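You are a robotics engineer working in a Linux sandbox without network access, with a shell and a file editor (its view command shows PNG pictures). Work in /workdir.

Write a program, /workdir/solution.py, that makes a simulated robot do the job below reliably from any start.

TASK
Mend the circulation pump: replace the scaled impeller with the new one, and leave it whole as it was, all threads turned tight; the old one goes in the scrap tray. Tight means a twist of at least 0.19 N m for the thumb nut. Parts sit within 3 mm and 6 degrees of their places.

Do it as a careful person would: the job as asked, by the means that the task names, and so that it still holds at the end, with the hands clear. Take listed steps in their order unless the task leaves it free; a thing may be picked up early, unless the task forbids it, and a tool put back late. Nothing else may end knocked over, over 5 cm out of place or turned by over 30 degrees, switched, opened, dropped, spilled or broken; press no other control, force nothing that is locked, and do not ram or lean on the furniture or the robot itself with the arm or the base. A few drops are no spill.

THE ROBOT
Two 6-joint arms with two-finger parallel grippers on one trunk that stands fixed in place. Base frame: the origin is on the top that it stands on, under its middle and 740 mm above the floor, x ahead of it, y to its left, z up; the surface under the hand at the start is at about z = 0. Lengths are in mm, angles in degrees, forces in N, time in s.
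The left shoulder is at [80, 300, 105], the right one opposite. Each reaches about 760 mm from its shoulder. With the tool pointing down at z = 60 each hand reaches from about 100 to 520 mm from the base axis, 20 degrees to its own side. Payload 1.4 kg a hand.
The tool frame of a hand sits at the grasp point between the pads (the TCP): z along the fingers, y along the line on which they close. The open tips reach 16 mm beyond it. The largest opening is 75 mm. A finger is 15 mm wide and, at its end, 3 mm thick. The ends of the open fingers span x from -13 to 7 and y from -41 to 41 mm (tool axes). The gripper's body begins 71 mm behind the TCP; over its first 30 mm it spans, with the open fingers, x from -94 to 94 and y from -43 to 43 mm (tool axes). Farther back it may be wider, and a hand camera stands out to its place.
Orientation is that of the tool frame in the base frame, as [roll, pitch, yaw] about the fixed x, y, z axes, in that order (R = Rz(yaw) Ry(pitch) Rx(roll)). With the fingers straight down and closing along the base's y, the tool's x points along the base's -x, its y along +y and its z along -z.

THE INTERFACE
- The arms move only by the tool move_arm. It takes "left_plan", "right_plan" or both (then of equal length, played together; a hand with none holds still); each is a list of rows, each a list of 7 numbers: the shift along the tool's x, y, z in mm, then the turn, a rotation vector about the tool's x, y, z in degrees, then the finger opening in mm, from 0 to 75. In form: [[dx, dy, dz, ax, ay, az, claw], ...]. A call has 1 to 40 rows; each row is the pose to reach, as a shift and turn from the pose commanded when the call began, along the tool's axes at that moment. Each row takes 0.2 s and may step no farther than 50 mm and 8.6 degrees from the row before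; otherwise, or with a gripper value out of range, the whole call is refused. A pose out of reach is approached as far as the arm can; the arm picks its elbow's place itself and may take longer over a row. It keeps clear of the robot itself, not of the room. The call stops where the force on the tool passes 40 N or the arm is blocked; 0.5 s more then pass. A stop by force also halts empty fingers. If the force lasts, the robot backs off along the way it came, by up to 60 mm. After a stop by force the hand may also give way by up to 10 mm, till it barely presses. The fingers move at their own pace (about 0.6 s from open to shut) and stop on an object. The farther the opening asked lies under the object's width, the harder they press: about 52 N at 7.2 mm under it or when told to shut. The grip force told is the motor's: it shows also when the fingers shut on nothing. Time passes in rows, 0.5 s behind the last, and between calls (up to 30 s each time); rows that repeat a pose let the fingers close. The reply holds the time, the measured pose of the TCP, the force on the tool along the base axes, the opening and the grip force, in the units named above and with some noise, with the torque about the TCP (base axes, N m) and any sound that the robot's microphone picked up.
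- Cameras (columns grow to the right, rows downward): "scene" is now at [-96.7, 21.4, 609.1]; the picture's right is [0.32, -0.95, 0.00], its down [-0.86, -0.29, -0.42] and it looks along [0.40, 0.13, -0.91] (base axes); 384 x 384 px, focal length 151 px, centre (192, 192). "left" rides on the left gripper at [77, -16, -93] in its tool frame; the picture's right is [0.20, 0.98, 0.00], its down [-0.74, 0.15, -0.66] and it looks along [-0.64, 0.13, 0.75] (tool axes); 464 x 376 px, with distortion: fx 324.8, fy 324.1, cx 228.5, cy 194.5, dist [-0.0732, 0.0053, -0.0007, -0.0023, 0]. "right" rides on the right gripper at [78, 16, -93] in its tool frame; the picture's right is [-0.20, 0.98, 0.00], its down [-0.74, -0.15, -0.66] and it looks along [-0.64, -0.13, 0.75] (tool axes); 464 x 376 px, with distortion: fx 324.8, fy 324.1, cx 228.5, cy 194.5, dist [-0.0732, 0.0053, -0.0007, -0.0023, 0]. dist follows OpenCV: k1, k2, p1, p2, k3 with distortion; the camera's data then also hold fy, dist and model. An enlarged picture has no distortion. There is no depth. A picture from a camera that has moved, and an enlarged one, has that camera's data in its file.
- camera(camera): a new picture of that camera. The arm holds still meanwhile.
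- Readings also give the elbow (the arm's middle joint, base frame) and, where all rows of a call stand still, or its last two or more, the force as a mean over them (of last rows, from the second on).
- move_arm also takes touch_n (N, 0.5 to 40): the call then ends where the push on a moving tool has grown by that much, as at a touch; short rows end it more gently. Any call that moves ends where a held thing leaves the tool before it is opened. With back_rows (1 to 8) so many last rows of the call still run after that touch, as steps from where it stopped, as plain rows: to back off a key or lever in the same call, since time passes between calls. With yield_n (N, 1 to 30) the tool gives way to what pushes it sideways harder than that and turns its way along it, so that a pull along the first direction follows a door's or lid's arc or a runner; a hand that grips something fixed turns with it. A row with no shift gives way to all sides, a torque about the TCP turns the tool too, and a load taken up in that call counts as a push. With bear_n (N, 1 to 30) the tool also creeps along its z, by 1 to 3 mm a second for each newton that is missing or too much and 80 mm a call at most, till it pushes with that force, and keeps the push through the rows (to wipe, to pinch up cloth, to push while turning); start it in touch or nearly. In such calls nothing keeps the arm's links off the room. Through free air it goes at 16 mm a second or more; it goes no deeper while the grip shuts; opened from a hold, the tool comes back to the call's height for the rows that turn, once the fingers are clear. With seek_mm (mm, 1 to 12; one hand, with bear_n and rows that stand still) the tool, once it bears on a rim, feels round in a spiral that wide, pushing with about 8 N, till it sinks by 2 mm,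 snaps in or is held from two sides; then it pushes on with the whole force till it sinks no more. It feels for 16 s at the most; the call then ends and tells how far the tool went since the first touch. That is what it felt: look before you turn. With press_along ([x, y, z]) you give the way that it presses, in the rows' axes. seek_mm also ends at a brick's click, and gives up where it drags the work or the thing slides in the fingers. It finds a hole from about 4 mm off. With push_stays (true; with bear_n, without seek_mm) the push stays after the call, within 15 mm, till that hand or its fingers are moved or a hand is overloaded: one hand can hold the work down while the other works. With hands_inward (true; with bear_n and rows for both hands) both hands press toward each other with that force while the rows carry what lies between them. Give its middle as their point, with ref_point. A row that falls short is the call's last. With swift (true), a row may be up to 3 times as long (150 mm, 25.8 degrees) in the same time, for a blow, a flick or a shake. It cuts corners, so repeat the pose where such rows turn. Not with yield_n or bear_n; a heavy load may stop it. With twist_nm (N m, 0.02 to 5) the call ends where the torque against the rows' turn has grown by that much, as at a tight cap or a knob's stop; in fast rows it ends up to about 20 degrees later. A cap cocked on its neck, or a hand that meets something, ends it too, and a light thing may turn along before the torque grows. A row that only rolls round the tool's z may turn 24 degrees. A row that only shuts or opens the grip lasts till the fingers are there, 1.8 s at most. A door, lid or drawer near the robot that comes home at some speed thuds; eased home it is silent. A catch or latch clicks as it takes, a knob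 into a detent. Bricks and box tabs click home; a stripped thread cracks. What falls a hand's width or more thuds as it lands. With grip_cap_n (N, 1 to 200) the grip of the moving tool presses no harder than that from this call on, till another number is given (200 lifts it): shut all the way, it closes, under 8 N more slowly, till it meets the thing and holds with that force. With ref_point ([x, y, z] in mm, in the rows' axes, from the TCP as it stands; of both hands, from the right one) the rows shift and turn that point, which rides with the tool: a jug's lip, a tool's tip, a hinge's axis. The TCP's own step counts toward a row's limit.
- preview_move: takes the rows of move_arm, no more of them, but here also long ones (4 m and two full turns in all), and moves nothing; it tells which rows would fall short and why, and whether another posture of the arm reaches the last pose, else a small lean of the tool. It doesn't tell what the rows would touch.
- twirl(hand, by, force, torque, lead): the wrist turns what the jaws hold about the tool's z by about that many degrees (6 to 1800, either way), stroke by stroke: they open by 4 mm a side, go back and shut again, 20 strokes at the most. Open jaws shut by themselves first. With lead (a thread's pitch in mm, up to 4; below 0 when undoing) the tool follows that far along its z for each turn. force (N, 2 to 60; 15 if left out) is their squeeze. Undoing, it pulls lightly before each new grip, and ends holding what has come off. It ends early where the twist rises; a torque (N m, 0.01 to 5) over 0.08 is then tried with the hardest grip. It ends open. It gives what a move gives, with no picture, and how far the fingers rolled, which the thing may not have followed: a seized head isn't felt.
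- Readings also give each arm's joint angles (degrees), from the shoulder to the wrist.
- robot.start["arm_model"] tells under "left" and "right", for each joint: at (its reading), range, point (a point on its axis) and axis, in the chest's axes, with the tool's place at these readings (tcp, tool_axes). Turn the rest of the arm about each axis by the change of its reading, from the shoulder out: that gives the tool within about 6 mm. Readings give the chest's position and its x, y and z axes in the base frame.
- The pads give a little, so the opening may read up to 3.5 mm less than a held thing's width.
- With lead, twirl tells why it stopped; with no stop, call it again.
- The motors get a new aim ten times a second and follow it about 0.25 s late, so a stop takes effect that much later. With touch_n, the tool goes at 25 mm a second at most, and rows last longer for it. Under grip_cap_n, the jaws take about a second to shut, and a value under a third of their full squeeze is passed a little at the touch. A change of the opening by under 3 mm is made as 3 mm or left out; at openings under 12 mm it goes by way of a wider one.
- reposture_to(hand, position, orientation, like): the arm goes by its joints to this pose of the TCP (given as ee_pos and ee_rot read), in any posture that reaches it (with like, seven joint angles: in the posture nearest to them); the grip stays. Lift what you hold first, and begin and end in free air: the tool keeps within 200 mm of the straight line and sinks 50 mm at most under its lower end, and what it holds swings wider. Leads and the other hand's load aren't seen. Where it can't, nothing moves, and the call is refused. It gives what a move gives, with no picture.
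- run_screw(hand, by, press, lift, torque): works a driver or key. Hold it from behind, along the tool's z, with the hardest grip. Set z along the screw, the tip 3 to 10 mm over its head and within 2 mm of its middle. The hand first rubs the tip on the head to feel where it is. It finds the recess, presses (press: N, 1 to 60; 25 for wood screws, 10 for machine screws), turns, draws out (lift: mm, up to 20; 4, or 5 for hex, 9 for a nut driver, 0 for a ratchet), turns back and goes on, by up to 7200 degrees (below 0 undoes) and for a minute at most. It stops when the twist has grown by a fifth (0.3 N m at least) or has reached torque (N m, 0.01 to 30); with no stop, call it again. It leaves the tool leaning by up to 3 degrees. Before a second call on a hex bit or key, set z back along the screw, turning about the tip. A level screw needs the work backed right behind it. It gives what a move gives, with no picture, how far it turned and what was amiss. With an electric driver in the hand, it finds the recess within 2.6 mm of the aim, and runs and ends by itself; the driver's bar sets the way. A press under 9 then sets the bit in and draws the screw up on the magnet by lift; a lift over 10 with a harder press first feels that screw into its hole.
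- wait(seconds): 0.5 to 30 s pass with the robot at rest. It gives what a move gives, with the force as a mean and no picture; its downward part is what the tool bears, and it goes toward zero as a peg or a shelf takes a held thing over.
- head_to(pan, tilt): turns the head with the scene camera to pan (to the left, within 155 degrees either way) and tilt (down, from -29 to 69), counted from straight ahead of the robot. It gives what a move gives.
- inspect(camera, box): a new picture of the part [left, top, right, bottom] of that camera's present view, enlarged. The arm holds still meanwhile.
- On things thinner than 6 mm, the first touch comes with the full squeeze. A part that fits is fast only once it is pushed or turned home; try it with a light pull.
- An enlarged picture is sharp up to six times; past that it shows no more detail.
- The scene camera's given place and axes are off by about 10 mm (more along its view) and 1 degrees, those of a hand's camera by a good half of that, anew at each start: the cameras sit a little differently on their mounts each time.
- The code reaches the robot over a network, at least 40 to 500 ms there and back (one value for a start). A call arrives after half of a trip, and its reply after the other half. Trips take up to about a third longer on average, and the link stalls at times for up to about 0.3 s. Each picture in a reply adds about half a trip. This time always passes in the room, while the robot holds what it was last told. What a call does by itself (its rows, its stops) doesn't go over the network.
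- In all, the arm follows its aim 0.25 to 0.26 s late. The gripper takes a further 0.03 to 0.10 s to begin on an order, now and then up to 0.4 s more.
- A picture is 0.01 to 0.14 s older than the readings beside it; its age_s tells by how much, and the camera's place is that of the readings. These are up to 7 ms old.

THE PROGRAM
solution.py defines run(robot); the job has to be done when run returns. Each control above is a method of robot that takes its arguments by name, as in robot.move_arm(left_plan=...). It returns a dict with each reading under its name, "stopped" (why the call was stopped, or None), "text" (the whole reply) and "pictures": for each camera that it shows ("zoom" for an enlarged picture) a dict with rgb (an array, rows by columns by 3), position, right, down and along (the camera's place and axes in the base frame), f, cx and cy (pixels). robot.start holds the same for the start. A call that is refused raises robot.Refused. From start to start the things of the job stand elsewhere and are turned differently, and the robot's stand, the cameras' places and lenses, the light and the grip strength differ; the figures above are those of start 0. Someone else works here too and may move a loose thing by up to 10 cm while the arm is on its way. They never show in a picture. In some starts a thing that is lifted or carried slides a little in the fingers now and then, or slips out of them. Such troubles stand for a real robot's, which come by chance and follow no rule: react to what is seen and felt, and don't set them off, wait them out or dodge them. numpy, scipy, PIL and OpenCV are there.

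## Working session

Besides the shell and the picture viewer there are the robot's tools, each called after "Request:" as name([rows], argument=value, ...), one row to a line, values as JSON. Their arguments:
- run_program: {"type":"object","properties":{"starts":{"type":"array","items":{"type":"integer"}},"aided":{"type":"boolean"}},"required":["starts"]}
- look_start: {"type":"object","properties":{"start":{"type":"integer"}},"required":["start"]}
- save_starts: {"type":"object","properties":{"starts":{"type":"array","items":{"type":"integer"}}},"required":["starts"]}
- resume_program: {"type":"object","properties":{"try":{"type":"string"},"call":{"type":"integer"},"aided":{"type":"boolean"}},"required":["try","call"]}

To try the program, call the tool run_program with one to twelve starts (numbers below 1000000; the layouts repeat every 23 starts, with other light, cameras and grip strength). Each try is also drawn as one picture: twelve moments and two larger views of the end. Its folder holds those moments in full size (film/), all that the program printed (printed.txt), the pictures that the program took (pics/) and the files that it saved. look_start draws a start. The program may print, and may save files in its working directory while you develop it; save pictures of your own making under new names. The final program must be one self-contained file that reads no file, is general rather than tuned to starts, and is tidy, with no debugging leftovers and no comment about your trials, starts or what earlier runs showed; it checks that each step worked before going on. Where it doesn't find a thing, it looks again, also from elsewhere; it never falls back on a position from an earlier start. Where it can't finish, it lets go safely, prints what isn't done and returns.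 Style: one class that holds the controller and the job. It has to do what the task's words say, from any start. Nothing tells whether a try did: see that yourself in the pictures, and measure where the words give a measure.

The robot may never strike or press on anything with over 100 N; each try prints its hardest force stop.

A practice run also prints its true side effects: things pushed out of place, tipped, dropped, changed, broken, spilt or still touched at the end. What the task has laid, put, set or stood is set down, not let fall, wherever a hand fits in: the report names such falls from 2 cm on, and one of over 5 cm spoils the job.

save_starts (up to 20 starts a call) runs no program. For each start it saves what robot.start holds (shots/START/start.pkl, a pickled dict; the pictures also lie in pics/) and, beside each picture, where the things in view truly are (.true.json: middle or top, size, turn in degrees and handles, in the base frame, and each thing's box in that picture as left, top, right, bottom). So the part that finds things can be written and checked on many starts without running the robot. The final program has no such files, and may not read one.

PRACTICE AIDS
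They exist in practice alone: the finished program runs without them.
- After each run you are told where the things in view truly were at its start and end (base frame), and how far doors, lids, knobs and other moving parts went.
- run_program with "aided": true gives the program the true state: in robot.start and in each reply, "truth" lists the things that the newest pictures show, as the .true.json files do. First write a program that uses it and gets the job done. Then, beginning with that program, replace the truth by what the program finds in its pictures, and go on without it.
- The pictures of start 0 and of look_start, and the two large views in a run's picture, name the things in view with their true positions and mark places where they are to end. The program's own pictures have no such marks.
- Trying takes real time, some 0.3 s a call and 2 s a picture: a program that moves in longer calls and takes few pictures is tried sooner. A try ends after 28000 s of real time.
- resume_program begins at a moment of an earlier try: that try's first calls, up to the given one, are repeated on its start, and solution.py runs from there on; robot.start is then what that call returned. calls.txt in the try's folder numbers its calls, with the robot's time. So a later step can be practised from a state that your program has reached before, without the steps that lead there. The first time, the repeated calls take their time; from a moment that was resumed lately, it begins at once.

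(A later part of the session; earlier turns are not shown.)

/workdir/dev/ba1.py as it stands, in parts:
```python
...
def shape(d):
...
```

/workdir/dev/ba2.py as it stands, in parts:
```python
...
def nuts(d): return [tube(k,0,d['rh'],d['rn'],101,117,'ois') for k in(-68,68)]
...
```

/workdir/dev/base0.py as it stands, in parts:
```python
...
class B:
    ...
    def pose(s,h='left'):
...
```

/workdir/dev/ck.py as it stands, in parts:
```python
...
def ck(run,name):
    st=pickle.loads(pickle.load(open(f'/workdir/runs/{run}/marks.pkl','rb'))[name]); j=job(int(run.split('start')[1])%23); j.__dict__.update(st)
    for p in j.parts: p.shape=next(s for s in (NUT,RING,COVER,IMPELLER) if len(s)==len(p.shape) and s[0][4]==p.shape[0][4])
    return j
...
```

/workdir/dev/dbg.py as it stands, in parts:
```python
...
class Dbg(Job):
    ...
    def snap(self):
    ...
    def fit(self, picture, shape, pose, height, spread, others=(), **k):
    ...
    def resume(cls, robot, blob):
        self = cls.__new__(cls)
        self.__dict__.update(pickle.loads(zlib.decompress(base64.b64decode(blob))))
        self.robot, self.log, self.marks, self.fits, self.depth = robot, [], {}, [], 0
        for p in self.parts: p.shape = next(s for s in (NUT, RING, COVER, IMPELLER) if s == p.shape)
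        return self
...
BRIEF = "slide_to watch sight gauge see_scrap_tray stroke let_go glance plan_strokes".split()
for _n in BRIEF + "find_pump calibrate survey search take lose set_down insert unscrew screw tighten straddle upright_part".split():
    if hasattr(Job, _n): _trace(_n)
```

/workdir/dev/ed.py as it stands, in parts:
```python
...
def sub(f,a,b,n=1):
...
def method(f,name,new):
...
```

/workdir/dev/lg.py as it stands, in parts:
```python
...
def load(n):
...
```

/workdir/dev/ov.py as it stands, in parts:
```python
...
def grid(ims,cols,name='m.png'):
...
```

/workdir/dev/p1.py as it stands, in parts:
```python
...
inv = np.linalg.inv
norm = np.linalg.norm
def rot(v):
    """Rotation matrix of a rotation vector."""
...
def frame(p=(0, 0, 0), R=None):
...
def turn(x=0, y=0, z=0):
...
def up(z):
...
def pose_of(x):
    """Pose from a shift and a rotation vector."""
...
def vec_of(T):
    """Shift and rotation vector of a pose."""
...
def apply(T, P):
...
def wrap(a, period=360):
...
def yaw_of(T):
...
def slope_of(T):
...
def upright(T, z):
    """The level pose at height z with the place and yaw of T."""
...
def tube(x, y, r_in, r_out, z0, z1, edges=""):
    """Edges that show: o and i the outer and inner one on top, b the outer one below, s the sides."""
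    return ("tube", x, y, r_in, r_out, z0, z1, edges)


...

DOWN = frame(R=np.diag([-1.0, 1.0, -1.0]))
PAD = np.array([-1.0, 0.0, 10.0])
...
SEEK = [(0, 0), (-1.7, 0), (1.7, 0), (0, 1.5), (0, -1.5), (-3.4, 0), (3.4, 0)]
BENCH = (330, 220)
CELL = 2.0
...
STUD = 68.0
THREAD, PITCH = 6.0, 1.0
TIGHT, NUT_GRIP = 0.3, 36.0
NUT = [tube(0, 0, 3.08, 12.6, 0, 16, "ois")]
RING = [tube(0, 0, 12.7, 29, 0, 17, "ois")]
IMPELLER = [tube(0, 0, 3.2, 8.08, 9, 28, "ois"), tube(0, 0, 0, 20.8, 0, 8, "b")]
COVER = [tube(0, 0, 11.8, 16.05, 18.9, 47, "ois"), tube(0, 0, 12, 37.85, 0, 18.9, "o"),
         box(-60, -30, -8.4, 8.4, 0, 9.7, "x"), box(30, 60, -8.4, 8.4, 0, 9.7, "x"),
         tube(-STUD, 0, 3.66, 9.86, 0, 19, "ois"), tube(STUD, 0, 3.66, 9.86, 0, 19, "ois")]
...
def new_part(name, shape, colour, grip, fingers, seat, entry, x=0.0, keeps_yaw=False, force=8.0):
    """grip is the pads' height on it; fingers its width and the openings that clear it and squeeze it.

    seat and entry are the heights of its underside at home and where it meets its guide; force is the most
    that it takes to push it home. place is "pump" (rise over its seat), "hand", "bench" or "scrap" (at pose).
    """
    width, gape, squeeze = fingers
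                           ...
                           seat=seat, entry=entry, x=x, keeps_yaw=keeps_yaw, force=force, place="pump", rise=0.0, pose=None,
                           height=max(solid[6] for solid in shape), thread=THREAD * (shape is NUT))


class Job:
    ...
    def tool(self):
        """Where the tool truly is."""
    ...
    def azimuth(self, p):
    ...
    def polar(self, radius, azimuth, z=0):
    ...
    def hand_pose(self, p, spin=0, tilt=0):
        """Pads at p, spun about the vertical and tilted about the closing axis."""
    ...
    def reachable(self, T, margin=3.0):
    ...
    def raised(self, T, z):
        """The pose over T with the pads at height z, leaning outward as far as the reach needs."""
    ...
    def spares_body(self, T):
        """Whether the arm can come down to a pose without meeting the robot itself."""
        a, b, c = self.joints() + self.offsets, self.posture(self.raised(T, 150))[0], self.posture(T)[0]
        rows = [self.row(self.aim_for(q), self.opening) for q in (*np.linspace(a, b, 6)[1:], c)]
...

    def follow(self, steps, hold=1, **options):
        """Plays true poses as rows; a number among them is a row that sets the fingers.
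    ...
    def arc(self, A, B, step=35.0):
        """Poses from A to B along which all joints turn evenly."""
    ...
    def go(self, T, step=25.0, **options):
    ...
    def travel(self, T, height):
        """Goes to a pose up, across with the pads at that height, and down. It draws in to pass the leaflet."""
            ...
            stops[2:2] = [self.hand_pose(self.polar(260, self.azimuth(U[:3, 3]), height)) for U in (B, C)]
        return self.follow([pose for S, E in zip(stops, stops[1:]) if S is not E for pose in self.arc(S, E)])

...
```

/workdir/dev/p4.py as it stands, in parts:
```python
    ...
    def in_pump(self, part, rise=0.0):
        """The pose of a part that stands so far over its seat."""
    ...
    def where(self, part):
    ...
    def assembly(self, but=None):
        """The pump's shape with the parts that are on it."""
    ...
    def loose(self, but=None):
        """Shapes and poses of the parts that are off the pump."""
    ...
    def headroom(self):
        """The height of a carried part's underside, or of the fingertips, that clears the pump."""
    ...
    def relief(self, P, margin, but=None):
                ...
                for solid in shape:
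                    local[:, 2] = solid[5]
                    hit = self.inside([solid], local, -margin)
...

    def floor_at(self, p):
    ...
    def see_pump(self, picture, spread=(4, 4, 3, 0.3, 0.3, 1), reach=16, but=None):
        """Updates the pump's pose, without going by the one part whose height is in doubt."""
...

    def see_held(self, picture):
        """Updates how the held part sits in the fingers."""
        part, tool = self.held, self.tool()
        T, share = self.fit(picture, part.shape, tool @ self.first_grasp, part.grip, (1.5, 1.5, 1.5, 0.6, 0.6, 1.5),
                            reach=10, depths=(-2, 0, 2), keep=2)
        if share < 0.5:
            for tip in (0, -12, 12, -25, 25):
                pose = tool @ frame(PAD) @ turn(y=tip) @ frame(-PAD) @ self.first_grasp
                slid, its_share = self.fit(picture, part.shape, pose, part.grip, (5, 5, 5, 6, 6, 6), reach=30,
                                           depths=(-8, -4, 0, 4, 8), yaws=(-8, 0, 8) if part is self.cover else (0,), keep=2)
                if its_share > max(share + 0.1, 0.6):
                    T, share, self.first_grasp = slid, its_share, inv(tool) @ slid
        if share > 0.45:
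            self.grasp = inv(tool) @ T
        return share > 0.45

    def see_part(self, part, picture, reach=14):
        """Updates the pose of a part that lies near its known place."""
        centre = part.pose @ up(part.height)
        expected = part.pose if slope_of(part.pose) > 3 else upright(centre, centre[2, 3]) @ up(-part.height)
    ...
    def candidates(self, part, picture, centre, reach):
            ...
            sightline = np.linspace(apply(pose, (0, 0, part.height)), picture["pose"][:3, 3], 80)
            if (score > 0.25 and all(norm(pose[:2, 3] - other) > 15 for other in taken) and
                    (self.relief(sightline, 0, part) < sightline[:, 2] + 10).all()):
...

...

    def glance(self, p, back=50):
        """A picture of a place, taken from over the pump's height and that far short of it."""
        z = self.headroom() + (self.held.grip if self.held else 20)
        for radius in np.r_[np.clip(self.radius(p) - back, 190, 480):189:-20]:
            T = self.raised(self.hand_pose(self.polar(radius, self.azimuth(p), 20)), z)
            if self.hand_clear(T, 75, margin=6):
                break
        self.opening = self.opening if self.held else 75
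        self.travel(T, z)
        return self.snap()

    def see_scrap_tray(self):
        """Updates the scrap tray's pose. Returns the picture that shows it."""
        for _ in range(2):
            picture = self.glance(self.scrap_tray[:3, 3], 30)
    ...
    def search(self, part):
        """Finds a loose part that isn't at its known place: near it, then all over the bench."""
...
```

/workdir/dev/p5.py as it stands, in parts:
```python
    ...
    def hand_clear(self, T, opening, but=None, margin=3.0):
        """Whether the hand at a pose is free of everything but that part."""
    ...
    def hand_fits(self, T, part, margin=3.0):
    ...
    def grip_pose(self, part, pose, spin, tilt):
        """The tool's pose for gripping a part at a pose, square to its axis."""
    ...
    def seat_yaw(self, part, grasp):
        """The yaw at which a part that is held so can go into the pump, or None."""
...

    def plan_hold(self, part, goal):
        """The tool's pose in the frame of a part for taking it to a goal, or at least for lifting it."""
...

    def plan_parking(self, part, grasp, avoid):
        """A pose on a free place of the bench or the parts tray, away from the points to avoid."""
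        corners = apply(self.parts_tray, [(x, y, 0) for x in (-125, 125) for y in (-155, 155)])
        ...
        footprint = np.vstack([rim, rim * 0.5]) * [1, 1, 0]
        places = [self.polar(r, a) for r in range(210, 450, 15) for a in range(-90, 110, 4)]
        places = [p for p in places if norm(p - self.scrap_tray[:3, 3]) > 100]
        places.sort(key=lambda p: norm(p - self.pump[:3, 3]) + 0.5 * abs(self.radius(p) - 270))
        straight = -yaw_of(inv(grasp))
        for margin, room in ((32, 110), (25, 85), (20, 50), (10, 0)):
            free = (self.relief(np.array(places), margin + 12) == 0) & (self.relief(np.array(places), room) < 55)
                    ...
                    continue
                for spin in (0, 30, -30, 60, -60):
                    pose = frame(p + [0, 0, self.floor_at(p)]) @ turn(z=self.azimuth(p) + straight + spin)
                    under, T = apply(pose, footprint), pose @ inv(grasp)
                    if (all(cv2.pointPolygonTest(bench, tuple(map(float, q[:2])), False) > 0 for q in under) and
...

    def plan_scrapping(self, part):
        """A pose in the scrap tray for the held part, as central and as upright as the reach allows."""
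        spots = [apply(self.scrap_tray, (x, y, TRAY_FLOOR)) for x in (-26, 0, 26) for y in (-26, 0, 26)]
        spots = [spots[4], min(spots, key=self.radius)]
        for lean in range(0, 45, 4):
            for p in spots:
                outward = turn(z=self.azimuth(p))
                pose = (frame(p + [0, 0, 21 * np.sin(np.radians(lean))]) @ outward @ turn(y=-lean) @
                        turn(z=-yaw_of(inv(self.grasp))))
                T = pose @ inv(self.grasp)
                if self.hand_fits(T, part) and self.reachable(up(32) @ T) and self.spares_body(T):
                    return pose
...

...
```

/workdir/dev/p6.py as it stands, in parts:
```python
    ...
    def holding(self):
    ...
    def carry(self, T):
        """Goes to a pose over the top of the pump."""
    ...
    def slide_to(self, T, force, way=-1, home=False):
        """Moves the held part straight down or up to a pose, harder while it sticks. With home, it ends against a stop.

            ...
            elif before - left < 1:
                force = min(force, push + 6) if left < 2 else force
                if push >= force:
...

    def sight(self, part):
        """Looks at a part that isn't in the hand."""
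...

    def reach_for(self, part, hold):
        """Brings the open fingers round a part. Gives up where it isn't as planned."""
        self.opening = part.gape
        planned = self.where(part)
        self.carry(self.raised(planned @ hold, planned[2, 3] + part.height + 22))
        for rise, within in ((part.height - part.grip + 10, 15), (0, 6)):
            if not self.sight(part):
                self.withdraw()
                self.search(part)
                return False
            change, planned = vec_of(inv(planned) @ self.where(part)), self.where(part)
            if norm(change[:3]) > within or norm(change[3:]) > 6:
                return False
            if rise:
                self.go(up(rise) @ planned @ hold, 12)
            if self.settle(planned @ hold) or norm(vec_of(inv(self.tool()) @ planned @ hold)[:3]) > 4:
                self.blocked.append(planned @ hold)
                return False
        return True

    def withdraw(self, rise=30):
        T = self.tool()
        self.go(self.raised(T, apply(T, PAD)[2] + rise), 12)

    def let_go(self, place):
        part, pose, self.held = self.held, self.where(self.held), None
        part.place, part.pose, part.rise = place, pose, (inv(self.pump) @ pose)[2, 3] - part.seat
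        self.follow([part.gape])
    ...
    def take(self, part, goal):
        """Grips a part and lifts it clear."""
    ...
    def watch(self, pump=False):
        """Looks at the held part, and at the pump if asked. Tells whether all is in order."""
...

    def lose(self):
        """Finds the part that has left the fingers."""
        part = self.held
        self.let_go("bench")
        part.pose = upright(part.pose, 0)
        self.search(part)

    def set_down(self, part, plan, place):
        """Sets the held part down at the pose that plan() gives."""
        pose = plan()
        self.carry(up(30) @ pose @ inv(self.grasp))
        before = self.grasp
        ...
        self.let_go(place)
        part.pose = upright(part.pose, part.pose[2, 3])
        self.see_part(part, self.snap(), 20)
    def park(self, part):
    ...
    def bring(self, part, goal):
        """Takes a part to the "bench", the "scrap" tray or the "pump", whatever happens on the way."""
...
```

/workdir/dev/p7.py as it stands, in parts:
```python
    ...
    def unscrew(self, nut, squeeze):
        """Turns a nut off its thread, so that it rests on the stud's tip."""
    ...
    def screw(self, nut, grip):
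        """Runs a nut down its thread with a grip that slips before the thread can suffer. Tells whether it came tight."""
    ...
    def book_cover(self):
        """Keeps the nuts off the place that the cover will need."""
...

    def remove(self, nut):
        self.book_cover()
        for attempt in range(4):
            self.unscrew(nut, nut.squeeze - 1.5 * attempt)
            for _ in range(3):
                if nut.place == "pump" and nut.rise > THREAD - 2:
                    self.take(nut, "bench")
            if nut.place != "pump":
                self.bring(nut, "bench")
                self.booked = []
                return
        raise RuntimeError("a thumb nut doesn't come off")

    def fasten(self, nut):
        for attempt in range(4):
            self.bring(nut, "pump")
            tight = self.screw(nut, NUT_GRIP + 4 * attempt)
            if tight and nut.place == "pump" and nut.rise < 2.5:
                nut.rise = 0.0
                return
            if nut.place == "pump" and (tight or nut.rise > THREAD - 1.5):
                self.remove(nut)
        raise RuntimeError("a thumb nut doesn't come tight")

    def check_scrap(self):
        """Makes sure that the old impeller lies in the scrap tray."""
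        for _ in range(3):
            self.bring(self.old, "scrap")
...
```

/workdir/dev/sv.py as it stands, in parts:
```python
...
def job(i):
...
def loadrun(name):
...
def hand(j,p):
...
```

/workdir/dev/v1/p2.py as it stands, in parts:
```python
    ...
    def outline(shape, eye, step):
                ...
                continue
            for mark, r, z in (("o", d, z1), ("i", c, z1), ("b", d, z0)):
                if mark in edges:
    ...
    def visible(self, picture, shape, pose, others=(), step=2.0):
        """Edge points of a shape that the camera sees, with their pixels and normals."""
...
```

```bash
cd /workdir/dev; mkdir -p v2 && cp p[1-7].py dbg.py v2/; python - <<'E'
from ed import *
# ---- p1
sub('p1.py','''NUT = [tube(0, 0, 3.08, 12.6, 0, 16, "ois")]
RING = [tube(0, 0, 12.7, 29, 0, 17, "ois")]''','''NUT = [tube(0, 0, 3.08, 12.6, 4, 16, "oisb"), tube(0, 0, 3.08, 7.5, 0, 4, "bh")]
RING = [tube(0, 0, 12.7, 29, 0, 17, "ois")]''')
sub('p1.py','''"""Edges that show: o and i the outer and inner one on top, b the outer one below, s the sides."""''','''"""Edges that show: o and i the outer and inner one on top, b and h those below, s the sides."""''')
sub('p2.py','''(("o", d, z1), ("i", c, z1), ("b", d, z0))''','''(("o", d, z1), ("i", c, z1), ("b", d, z0), ("h", c, z0))''')
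sub('p1.py','''DOWN = frame(''','''def span(shape, pose):
    """The heights of the lowest and the highest point of a shape's tubes."""
    heights = [apply(pose, (x, y, z))[2] + side * r * np.hypot(*pose[2, :2])
               for kind, x, y, _, r, z0, z1, _ in shape if kind == "tube" for z in (z0, z1) for side in (-1, 1)]
    return min(heights), max(heights)


DOWN = frame(''')
method('p1.py','settle','''
    def settle(self, T, within=0.6, limit=8.0):
        return self.go(T, 10) or self.trim(T, within, limit)

    def trim(self, T, within, limit=20.0):
        """Works off what friction or an earlier stop has left between the tool and its pose, up to a limit."""
        for _ in range(3):
            miss = vec_of(inv(self.tool()) @ T)
            if (norm(miss[:3]) < within and norm(miss[3:]) < 0.45 + 0.15 * within) or norm(miss[:3]) > limit:
                break
            self.command = self.command @ pose_of(-(0.6 if norm(miss[:3]) < 3 else 0.85) * miss)
            if stopped := self.follow([T]):
                return stopped
        return None
''')
sub('p1.py','''        return self.follow([pose for S, E in zip(stops, stops[1:]) if S is not E for pose in self.arc(S, E)])''',
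'''        path = [pose for S, E in zip(stops, stops[1:]) if S is not E for pose in self.arc(S, E)]
        return self.follow(path) or self.trim(T, 4)''')
sub('p1.py','''        """Whether the arm can come down to a pose without meeting the robot itself."""
''','''        """Whether the arm can come down to a pose without getting close to the robot itself."""
        T = frame(-8 * rot([0, 0, self.azimuth(T[:3, 3])])[:, 0]) @ T
''')
sub('p4.py','local[:, 2] = solid[5]','local[:, 2] = (solid[5] + solid[6]) / 2')
E
python --version; cat > t9.py <<'E'
# nut collar dims
from ov import *
run='019_start5'; L,o=loadrun(run); j=job(5)
ims=[]
for n in (754,759,763,733):
    p=next(p for p in o if p['n']==n); pic=hand(j,p); best=(0,)
    for tilt in ((0,90,180)):
      for yaw in range(0,360,30) if tilt==90 else (0,):
        T=frame((220,447,0))@turn(z=yaw)@turn(y=tilt)@up(-10); T=up(-span(NUT,T)[0])@T
        T,s=j.fit(pic,NUT,T,10,(6,6,6,12,3,1),reach=25,depths=(-4,0,4),keep=2)
        if s>0.55: print(n,tilt,yaw,round(s,2),apply(T,(0,0,8)),round(slope_of(T)),round(np.degrees(np.arctan2(T[1,2],T[0,2]))))
        best=max(best,(s,T),key=lambda x:x[0])
    uv=j.visible(pic,NUT,inv(pic['pose'])@best[1],step=1)[1]; z=8
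    im=cv2.resize(pic['rgb'],None,fx=z,fy=z,interpolation=cv2.INTER_CUBIC)
    for u,v in uv: cv2.circle(im,(int((u+.5)*z),int((v+.5)*z)),1,(255,0,0),-1)
    c=(uv.mean(0)*z).astype(int); ims.append(im[c[1]-320:c[1]+320,c[0]-320:c[0]+320])
grid(ims,2)
E
OMP_NUM_THREADS=1 python t9.py
```

```text
Python 3.13.15
754 0 0 0.58 [222.38 451.14   5.08] 4 -110
754 180 0 0.59 [227.65 450.42   9.48] 174 -142
759 0 0 0.58 [223.93 455.61   1.12] 16 -75
759 90 270 0.55 [216.22 450.34  16.9 ] 85 -101
759 90 300 0.58 [223.06 447.06  13.7 ] 95 -60
759 180 0 0.56 [219.59 449.13  14.43] 173 5
763 0 0 0.57 [224.41 456.31  -1.48] 15 -77
763 90 60 0.61 [219.47 449.26  12.35] 88 71
763 90 120 0.55 [223.16 448.62   7.3 ] 85 115
763 90 300 0.56 [222.98 447.92  11.  ] 95 -61
733 0 0 0.86 [216.27 441.87   8.07] 2 163
733 90 150 0.61 [214.08 447.33   6.24] 93 155
733 180 0 0.59 [215.99 441.8   12.39] 177 -30
```

View /workdir/dev/m.png

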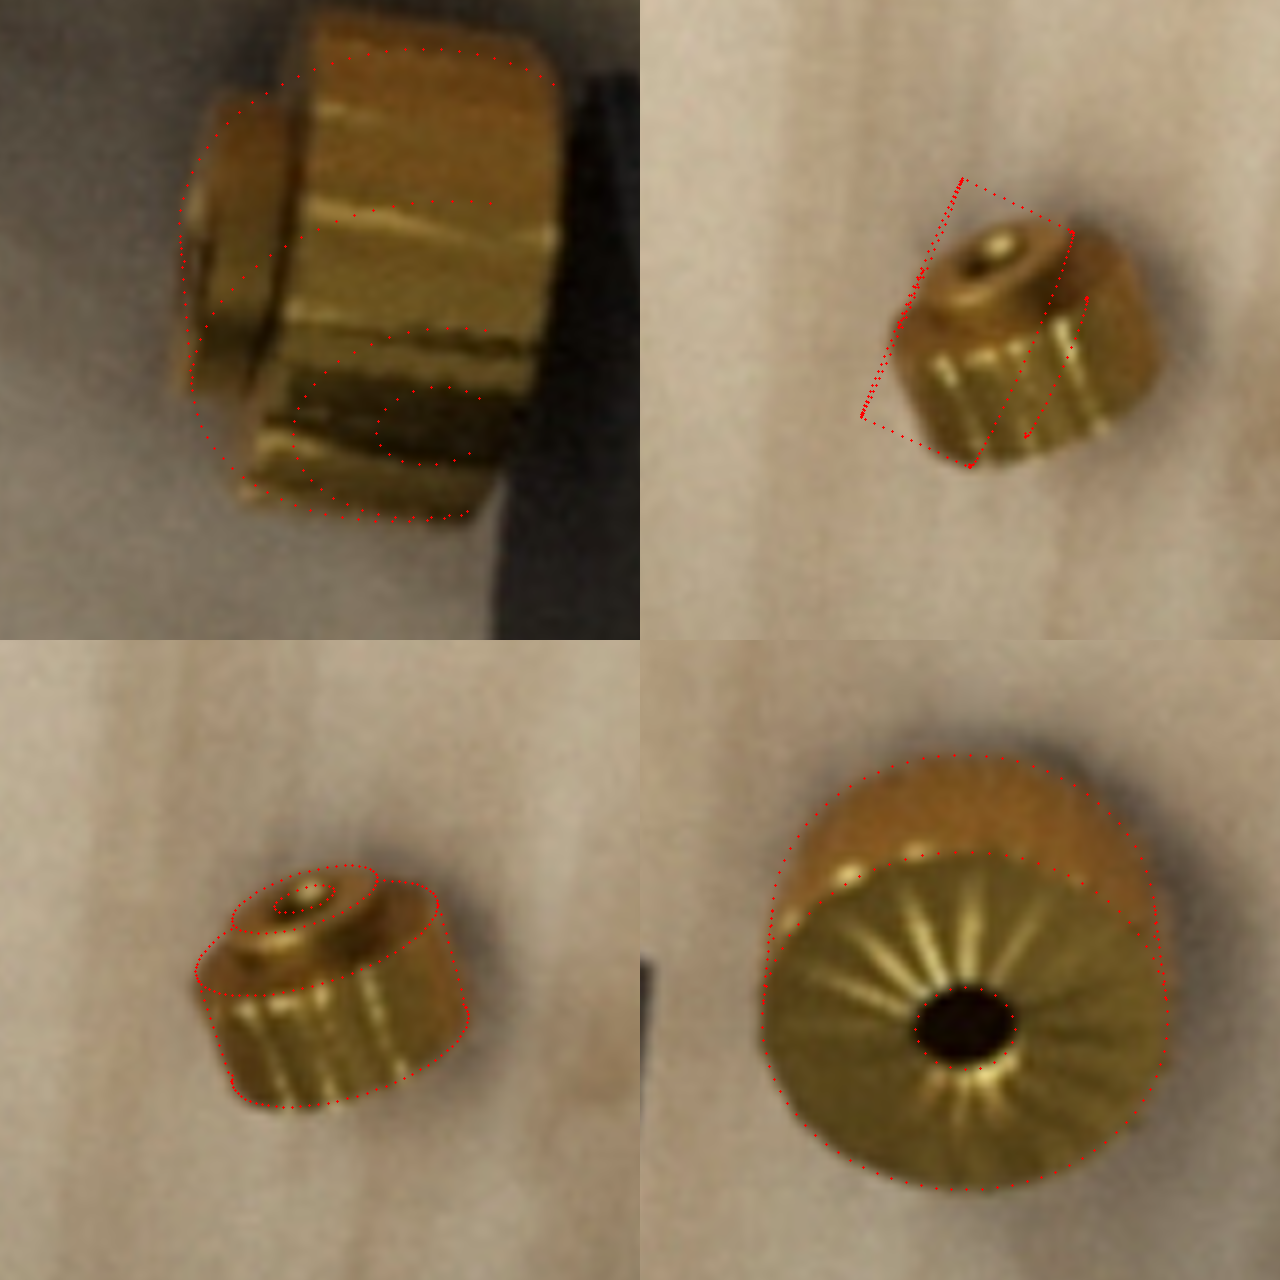

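```bash
cd /workdir/dev; python - <<'E'
from ed import *
sub('p1.py','NUT = [tube(0, 0, 3.08, 12.6, 4, 16, "oisb"), tube(0, 0, 3.08, 7.5, 0, 4, "bh")]','NUT = [tube(0, 0, 3.08, 12.6, 4.5, 16, "oisb"), tube(0, 0, 3.08, 7.5, 0, 4.5, "bh")]')
sub('p1.py','BENCH = (330, 220)','LEANS = (-31, 37)\nBENCH = (330, 220)')
# ---- p4
method('p4.py','see_held','''
    def see_held(self, picture):
        """Updates how the held part sits in the fingers. It is expected where it was gripped, or last slid to."""
        part, tool = self.held, self.tool()
        yaws = np.arange(-9, 10, 3) if part is self.cover else (0,)
        T, share = self.fit(picture, part.shape, tool @ self.first_grasp, part.grip, (1.5, 1.5, 1.5, 0.6, 0.6, 6),
                            reach=18, depths=(-3, 0, 3), yaws=yaws)
        for tip in (0, -12, 12, -25, 25) if share < 0.5 else ():
            pose = tool @ frame(PAD) @ turn(y=tip) @ frame(-PAD) @ self.first_grasp
            slid, its_share = self.fit(picture, part.shape, pose, part.grip, (5, 5, 5, 3, 3, 6), reach=30,
                                       depths=(-8, -4, 0, 4, 8), yaws=2 * np.array(yaws), keep=2)
            if its_share > max(share + 0.1, 0.6):
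                T, share = slid, its_share
        if share > 0.45:
            self.grasp = inv(tool) @ T
            if norm(vec_of(inv(self.first_grasp) @ self.grasp)) > 3.5:
                self.first_grasp = self.grasp
        return share > 0.45
''')
sub('p4.py','all(norm(pose[:2, 3] - other) > 15 for other in taken)','all(norm(pose[:2, 3] - other) > 24 for other in taken)')
method('p4.py','glance','''
    def glance(self, p, back=50):
        """A picture of a place, taken from over the pump's height and that far short of it."""
        z = self.headroom() + (self.held.grip if self.held else 20)
        for radius in np.r_[np.clip(self.radius(p) - back, 190, 480):189:-20]:
            T = self.raised(self.hand_pose(self.polar(radius, self.azimuth(p), 20)), z)
            if self.hand_clear(T, 75, margin=6):
                break
        if self.radius(p) < 210:
            T = self.raised(self.hand_pose(self.polar(190, self.azimuth(p) - 20, 20), 105), z)
        self.opening = self.opening if self.held else 75
        self.travel(T, z)
        return self.snap()
''')
# ---- p5
method('p5.py','plan_hold','''
    def grips(self, part, pose):
        """Poses of the tool for gripping a part, the handiest first. A fallen one is gripped ready to be turned up."""
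        if slope_of(pose) < 45:
            across = yaw_of(pose) + 90 - self.azimuth(pose[:3, 3])
            options = sorted((abs(wrap(spin - across, 180) if part is self.cover else spin) + 4 * abs(tilt) + 0.1 * abs(spin), spin, tilt)
                             for spin in SPINS for tilt in (0, 6, 12, 18, 24, 30, 36, -8, -16))
            return [self.grip_pose(part, pose, spin, tilt) for _, spin, tilt in options]
        p = apply(up(2) @ pose, (0, 0, part.grip))
        heading = np.degrees(np.arctan2(pose[1, 2], pose[0, 2])) - self.azimuth(p)
        ways = [(heading, LEANS[0]), (heading + 180, LEANS[1])][:1 if part.shape is IMPELLER else 2]
        if slope_of(pose) > 150:
            ways = [(spin, LEANS[1]) for spin in SPINS]
        return [self.hand_pose(p, spin, share * tilt) for share in (1, 0.8, 0.6, 0.3, 0) for spin, tilt in ways]

    def plan_hold(self, part, goal):
        """The tool's pose in the frame of a part for taking it to a goal, or at least for lifting it."""
        pose = self.where(part)
        lift = up(self.headroom() - pose[2, 3] if part.place == "pump" else 30)
        grips = [T for T in self.grips(part, pose)
                 if self.reachable(lift @ T) and all(norm(vec_of(inv(U) @ T)) > 25 for U in self.blocked)]
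        for margin, direct in product((4, 1), (goal == "pump", False)):
            for T in grips:
                if (self.hand_fits(T, part, margin) and (not direct or self.seat_yaw(part, inv(T) @ pose) is not None) and
                        self.spares_body(T)):
                    return inv(pose) @ T
        raise RuntimeError(f"the {part.name} is out of the hand's reach")

    def put(self, part, grasp, p, spin, lean):
        """The pose of a held part that touches the floor at p, with the hand at that spin and the part at that lean."""
        pose = frame(p) @ turn(z=self.azimuth(p) + spin) @ turn(y=-lean) @ turn(z=-yaw_of(inv(grasp)))
        return up(self.floor_at(p) - span(part.shape, pose)[0]) @ pose
''')
sub('p5.py','''        places = [self.polar(r, a) for r in range(210, 450, 15) for a in range(-90, 110, 4)]''','''        places = [self.polar(r, a) for r in range(210, 450, 15) for a in range(-90, 110, 4)]''')
sub('p5.py','''0.5 * abs(self.radius(p) - 270))
        straight = -yaw_of(inv(grasp))
''','''0.8 * abs(self.radius(p) - 300))
        tilt = np.degrees(np.arctan2(-grasp[0, 2], -grasp[2, 2]))
        lean = np.clip(tilt, *LEANS) - tilt
''')
sub('p5.py','''                for spin in (0, 30, -30, 60, -60):
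                    pose = frame(p + [0, 0, self.floor_at(p)]) @ turn(z=self.azimuth(p) + straight + spin)
''','''                for spin in (0, 30, -30, 60, -60, 90, -90):
                    pose = self.put(part, grasp, p, spin, lean)
''')
sub('p5.py','''        """A pose on a free place of the bench or the parts tray, away from the points to avoid."""''','''        """A pose on a free place of the bench or the parts tray, away from the points to avoid, as upright as can be."""''')
method('p5.py','plan_scrapping','''
    def plan_scrapping(self, part):
        """A pose in the scrap tray for the held part, as central and as upright as the reach allows."""
        spots = [apply(self.scrap_tray, (x, y, 0)) for x in (-26, 0, 26) for y in (-26, 0, 26)]
        for lean, p in product(range(0, 130, 4), (spots[4], min(spots, key=self.radius))):
            pose = self.put(part, self.grasp, p, 0, lean)
            T = pose @ inv(self.grasp)
            if self.hand_fits(T, part) and self.reachable(up(32) @ T) and self.spares_body(T):
                return pose
        raise RuntimeError("the scrap tray is out of the hand's reach")
''')
# ---- p6
method('p6.py','reach_for','''
    def reach_for(self, part, hold):
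        """Brings the open fingers round a part. Gives up where it isn't as planned."""
        self.opening = part.gape
        planned = self.where(part)
        top = span(part.shape, planned)[1]
        self.carry(self.raised(planned @ hold, top + 22))
        for rise, within in ((top + 10 - apply(planned @ hold, PAD)[2], 15), (0, 6)):
            if not self.sight(part):
                self.withdraw()
                self.search(part)
                return False
            change, planned = vec_of(inv(planned) @ self.where(part)), self.where(part)
            if norm(change[:3]) > within or norm(change[3:]) > 8:
                return False
            if rise:
                self.settle(up(rise) @ planned @ hold, 2.5, 20)
            if self.settle(planned @ hold) or norm(vec_of(inv(self.tool()) @ planned @ hold)[:3]) > 4:
                self.blocked.append(planned @ hold)
                return False
        return True
''')
method('p6.py','withdraw','''
    def withdraw(self, rise=30):
        T = self.tool()
        T = self.raised(T, apply(T, PAD)[2] + rise)
        self.go(T, 12)
        self.trim(T, 2)
''')
method('p6.py','lose','''
    def lose(self):
        """Finds the part that has left the fingers."""
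        part = self.held
        if norm((inv(self.in_pump(part)) @ self.where(part))[:2, 3]) < 20:
            self.let_go("pump")
            return self.gauge(part)
        self.let_go("bench")
        part.pose = upright(part.pose, 0)
        self.search(part)
''')
sub('p6.py','part.pose = upright(part.pose, part.pose[2, 3])','part.pose = upright(part.pose, span(part.shape, part.pose)[0])')
method('p6.py','gauge','''
    def gauge(self, part, expected=None):
        """Finds how high a part sits on its guide, or else where it has gone. Tells whether it sits as expected."""
        picture = self.snap()
        self.see_pump(picture, but=part)
        others = self.loose() + [(self.assembly(part), self.pump)]
        fits = [self.fit(picture, part.shape, self.in_pump(part, rise), part.height, (0.7, 0.7, 3, 0.7, 0.7, 1), others)
                for rise in np.arange(0, part.entry - part.seat + 3, 3)]
        T, share = max(fits, key=lambda fit: fit[1])
        if share < 0.45:
            part.pose, part.place = self.where(part), "bench"
            if not self.see_part(part, picture, 30):
                self.search(part)
            return False
        part.rise = max(0.0, (inv(self.pump) @ T)[2, 3] - part.seat)
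        if expected is not None and abs(part.rise - expected) < part.blur:
            part.rise = expected
        return part.rise == expected
''')
method('p6.py','insert','''
    def feel_guide(self, part, aim):
        """Rests the held part beside its hole on the guide's tip. The height felt gives its distance from the camera."""
        entry = part.entry - part.seat
        self.settle(aim(entry + 6, 0, 5), 1.2)
        error = self.slide_to(aim(entry, 0, 5), 4, home=True)
        pose = self.where(part)
        ray = apply(pose, (0, 0, part.height)) - (self.tool() @ inv(self.mount))[:3, 3]
        self.grasp = inv(self.tool()) @ frame(ray / ray[2] * -np.clip(error, -4, 4)) @ pose

    def insert(self, part):
        """Lowers the held part onto its guide and pushes it home."""
        yaw = self.seat_yaw(part, self.grasp)
        if yaw is None:
            return self.park(part)
        entry, clear = part.entry - part.seat, self.headroom() - part.seat
        guides = [(-STUD, 0, 0), (STUD, 0, 0)] if part is self.cover else [(0, 0, 0)]
        small = part.width < 30

        def aim(rise, along=0, across=0):
            T = self.in_pump(part, rise) @ turn(z=yaw) @ inv(self.grasp)
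            return frame(rot([0, 0, yaw_of(T)]) @ (along, across, 0)) @ T

        self.carry(aim(clear))
        for look in range(7):
            if not self.watch(pump=True):
                return
            miss = apply(inv(self.in_pump(part) @ turn(z=yaw)) @ self.where(part), guides) - guides
            if look > 1 and (small or norm(miss[:, :2], axis=1).max() < 0.3 + 0.12 * look):
                break
            if not self.hand_fits(aim(part.thread), part, 1):
                return self.withdraw()
            self.settle(aim(entry + (5 if look else 18 if part is self.ring else 10)), 0.4)
        if small:
            self.feel_guide(part, aim)
        free = min(entry - part.thread, 7)
        for shift in SEEK:
            if small or any(shift):
                self.go(up(4) @ self.tool())
                self.settle(aim(entry + 3, *shift), 0.4)
            if self.slide_to(aim(entry - free, *shift), 4) < 0.5 * free + 0.5 or not self.holding():
                break
        else:
            return self.go(aim(clear), 12)
        if self.holding() and self.slide_to(aim(part.thread, *shift), part.force, home=True) > 4 and self.holding():
            self.slide_to(aim(entry + 4, *shift), part.force, 1)
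            return
        self.let_go("pump")
        self.gauge(part, part.thread)
''')
sub('p6.py','force = min(force, push + 6) if left < 2 else force','force = min(force, push + 12) if left < 2 else force')
sub('p1.py','''height=max(solid[6] for solid in shape), thread=THREAD * (shape is NUT))''','''height=max(solid[6] for solid in shape), thread=THREAD * (shape is NUT), blur=2.0 if shape is RING else 3.5)''')
# ---- p7
sub('p7.py','''        self.withdraw()
        self.gauge(nut)

    def tighten''','''        self.withdraw()
        self.gauge(nut, THREAD)

    def tighten''')
sub('p7.py','''        self.withdraw()
        self.gauge(nut)
        return tight''','''        self.withdraw()
        return tight''')
method('p7.py','remove','''
    def remove(self, nut):
        self.book_cover()
        for attempt in range(4):
            self.unscrew(nut, nut.squeeze - 1.5 * attempt)
            for _ in range(2):
                if nut.place == "pump" and nut.rise >= THREAD:
                    self.take(nut, "bench")
            if nut.place != "pump":
                self.bring(nut, "bench")
                self.booked = []
                return
        raise RuntimeError("a thumb nut doesn't come off")
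''')
method('p7.py','fasten','''
    def fasten(self, nut):
        """Screws a nut on. It is down on the cover if it comes tight after its thread's full count of turns."""
        for attempt in range(4):
            self.bring(nut, "pump")
            tight = self.screw(nut, NUT_GRIP + 4 * attempt)
            counted, down = nut.rise, self.gauge(nut, 0.0)
            if tight and down and counted < 1.5 + attempt:
                return
            if nut.place == "pump" and (tight or not down):
                nut.rise = min(nut.rise, counted)
                self.remove(nut)
        raise RuntimeError("a thumb nut doesn't come tight")
''')
sub('dbg.py','for p in self.parts: p.shape = next(s for s in (NUT, RING, COVER, IMPELLER) if s == p.shape)','for p in self.parts: p.shape = next(s for s in (NUT, RING, COVER, IMPELLER) if s[0][4] == p.shape[0][4]); p.blur = 2.0 if p.shape is RING else 3.5')
sub('dbg.py','set_down insert unscrew','set_down feel_guide insert unscrew')
sub('ck.py','if len(s)==len(p.shape) and s[0][4]==p.shape[0][4])','if s[0][4]==p.shape[0][4]); p.blur=3.5')
E
cat > t10.py <<'E'
# held-fit test with synthetic slides: t10.py starts...
from ck import *
import time
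rng=np.random.default_rng(0)
for s in sys.argv[1:]:
    run='019_start'+s; L,o=loadrun(run); F=pickle.load(open(f'/workdir/runs/{run}/fits.pkl','rb')); j=ck(run,'s1'); res={}
    P={12.6:j.nuts[0],29:j.ring,16.05:j.cover,8.08:j.new}
    for k,p in enumerate(q for q in o if q['cam']=='left' and q['dev'] and q['rd']['left_gripper_force']>5):
        f=[x for x in F if x[0]==p['n'] and len(x[1])<8]
        if not f or k%3: continue
        part=P[f[0][1][0][4]]; pic=hand(j,p); tool=p['dev']['tool']; j.tool=lambda:tool
        g=inv(tool)@pic['pose']@f[0][2]; j.held=part
        j.first_grasp=j.grasp=g; sh=[]; j.fit=lambda *a,**k:(lambda r:(sh.append(r[1]),r)[1])(Job.fit(j,*a,**k))
        j.see_held(pic); g0=j.grasp; s0=max(sh); d0=vec_of(inv(g)@g0)
        slide=frame((rng.uniform(-3,3),0,-rng.uniform(0,6))); j.first_grasp=j.grasp=slide@g0@turn(z=rng.uniform(-7,7))
        for _ in range(2): j.see_held(pic)
        d=vec_of(inv(g0)@j.grasp)
        res.setdefault(part.name,[]).append((s0,f[0][3],norm(d0[:3]),norm(d[:3]),norm(d[3:5]),abs(d[5])*(part is j.cover)))
        del j.tool
    print(s,' | '.join('%s n%d share %.2f/%.2f(was %.2f) d0 %.1f slid %.1f/%.1f tilt %.1f yaw %.1f'%(k[:5],len(v),np.mean(v,0)[0],np.min(v,0)[0],np.mean(v,0)[1],np.max(v,0)[2],np.mean(v,0)[3],*np.max(v,0)[3:]) for k,v in res.items()))
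E
export OMP_NUM_THREADS=1; (python t10.py 1 3 5 8 > a.txt & python t10.py 10 12 16 22 > b.txt; wait); cat a.txt b.txt
```

```text
1 thumb n6 share 0.84/0.72(was 0.80) d0 2.4 slid 1.1/1.6 tilt 0.9 yaw 0.0 | guide n4 share 0.88/0.80(was 0.88) d0 0.2 slid 0.9/1.9 tilt 0.7 yaw 0.0 | new i n2 share 0.79/0.72(was 0.76) d0 0.2 slid 0.1/0.1 tilt 0.2 yaw 0.0 | cover n2 share 0.67/0.66(was 0.66) d0 0.7 slid 0.1/0.2 tilt 0.2 yaw 0.1
3 thumb n4 share 0.76/0.72(was 0.82) d0 1.7 slid 1.4/2.4 tilt 1.0 yaw 0.0 | guide n3 share 0.83/0.72(was 0.82) d0 0.3 slid 0.3/0.6 tilt 0.1 yaw 0.0 | new i n2 share 0.70/0.61(was 0.70) d0 0.4 slid 1.3/2.5 tilt 0.8 yaw 0.0 | cover n2 share 0.78/0.77(was 0.78) d0 0.0 slid 0.0/0.0 tilt 0.0 yaw 0.0
5 thumb n3 share 0.85/0.82(was 0.87) d0 1.2 slid 1.6/1.9 tilt 0.7 yaw 0.0 | guide n3 share 0.89/0.86(was 0.87) d0 0.7 slid 3.0/4.5 tilt 0.5 yaw 0.0 | new i n2 share 0.74/0.72(was 0.74) d0 0.2 slid 0.2/0.2 tilt 0.3 yaw 0.0 | cover n7 share 0.62/0.60(was 0.51) d0 2.1 slid 0.4/1.7 tilt 0.6 yaw 0.6
8 thumb n5 share 0.88/0.85(was 0.85) d0 1.2 slid 0.8/1.4 tilt 0.7 yaw 0.0 | guide n2 share 0.89/0.87(was 0.88) d0 0.1 slid 1.3/1.8 tilt 0.2 yaw 0.0 | new i n2 share 0.86/0.84(was 0.85) d0 0.1 slid 0.6/0.8 tilt 0.4 yaw 0.0 | cover n3 share 0.67/0.63(was 0.67) d0 0.0 slid 0.0/0.0 tilt 0.0 yaw 0.0
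10 thumb n5 share 0.85/0.79(was 0.83) d0 1.7 slid 1.1/2.2 tilt 0.4 yaw 0.0 | guide n2 share 0.84/0.83(was 0.85) d0 0.2 slid 1.6/2.0 tilt 0.3 yaw 0.0 | new i n2 share 0.77/0.76(was 0.79) d0 0.1 slid 0.2/0.2 tilt 0.3 yaw 0.0 | cover n3 share 0.74/0.70(was 0.74) d0 0.0 slid 0.0/0.0 tilt 0.0 yaw 0.0
12 thumb n6 share 0.85/0.77(was 0.86) d0 1.6 slid 1.2/2.0 tilt 0.9 yaw 0.0 | guide n2 share 0.90/0.87(was 0.90) d0 0.1 slid 1.2/1.4 tilt 0.2 yaw 0.0 | new i n2 share 0.76/0.69(was 0.78) d0 0.3 slid 0.2/0.2 tilt 0.4 yaw 0.0 | cover n2 share 0.66/0.66(was 0.67) d0 0.0 slid 0.0/0.0 tilt 0.0 yaw 0.0
16 thumb n5 share 0.86/0.76(was 0.81) d0 1.8 slid 1.7/3.5 tilt 0.7 yaw 0.0 | guide n2 share 0.91/0.89(was 0.90) d0 0.6 slid 1.1/2.0 tilt 0.2 yaw 0.0 | new i n2 share 0.85/0.84(was 0.85) d0 0.1 slid 0.5/0.5 tilt 0.4 yaw 0.0 | cover n2 share 0.72/0.69(was 0.72) d0 0.1 slid 0.1/0.1 tilt 0.1 yaw 0.1
22 thumb n8 share 0.81/0.71(was 0.79) d0 1.7 slid 0.9/2.1 tilt 0.9 yaw 0.0 | guide n2 share 0.82/0.79(was 0.83) d0 0.1 slid 0.2/0.4 tilt 0.0 yaw 0.0 | new i n2 share 0.83/0.80(was 0.80) d0 0.3 slid 0.2/0.3 tilt 0.7 yaw 0.0 | cover n2 share 0.76/0.75(was 0.76) d0 0.0 slid 0.0/0.0 tilt 0.0 yaw 0.0
```

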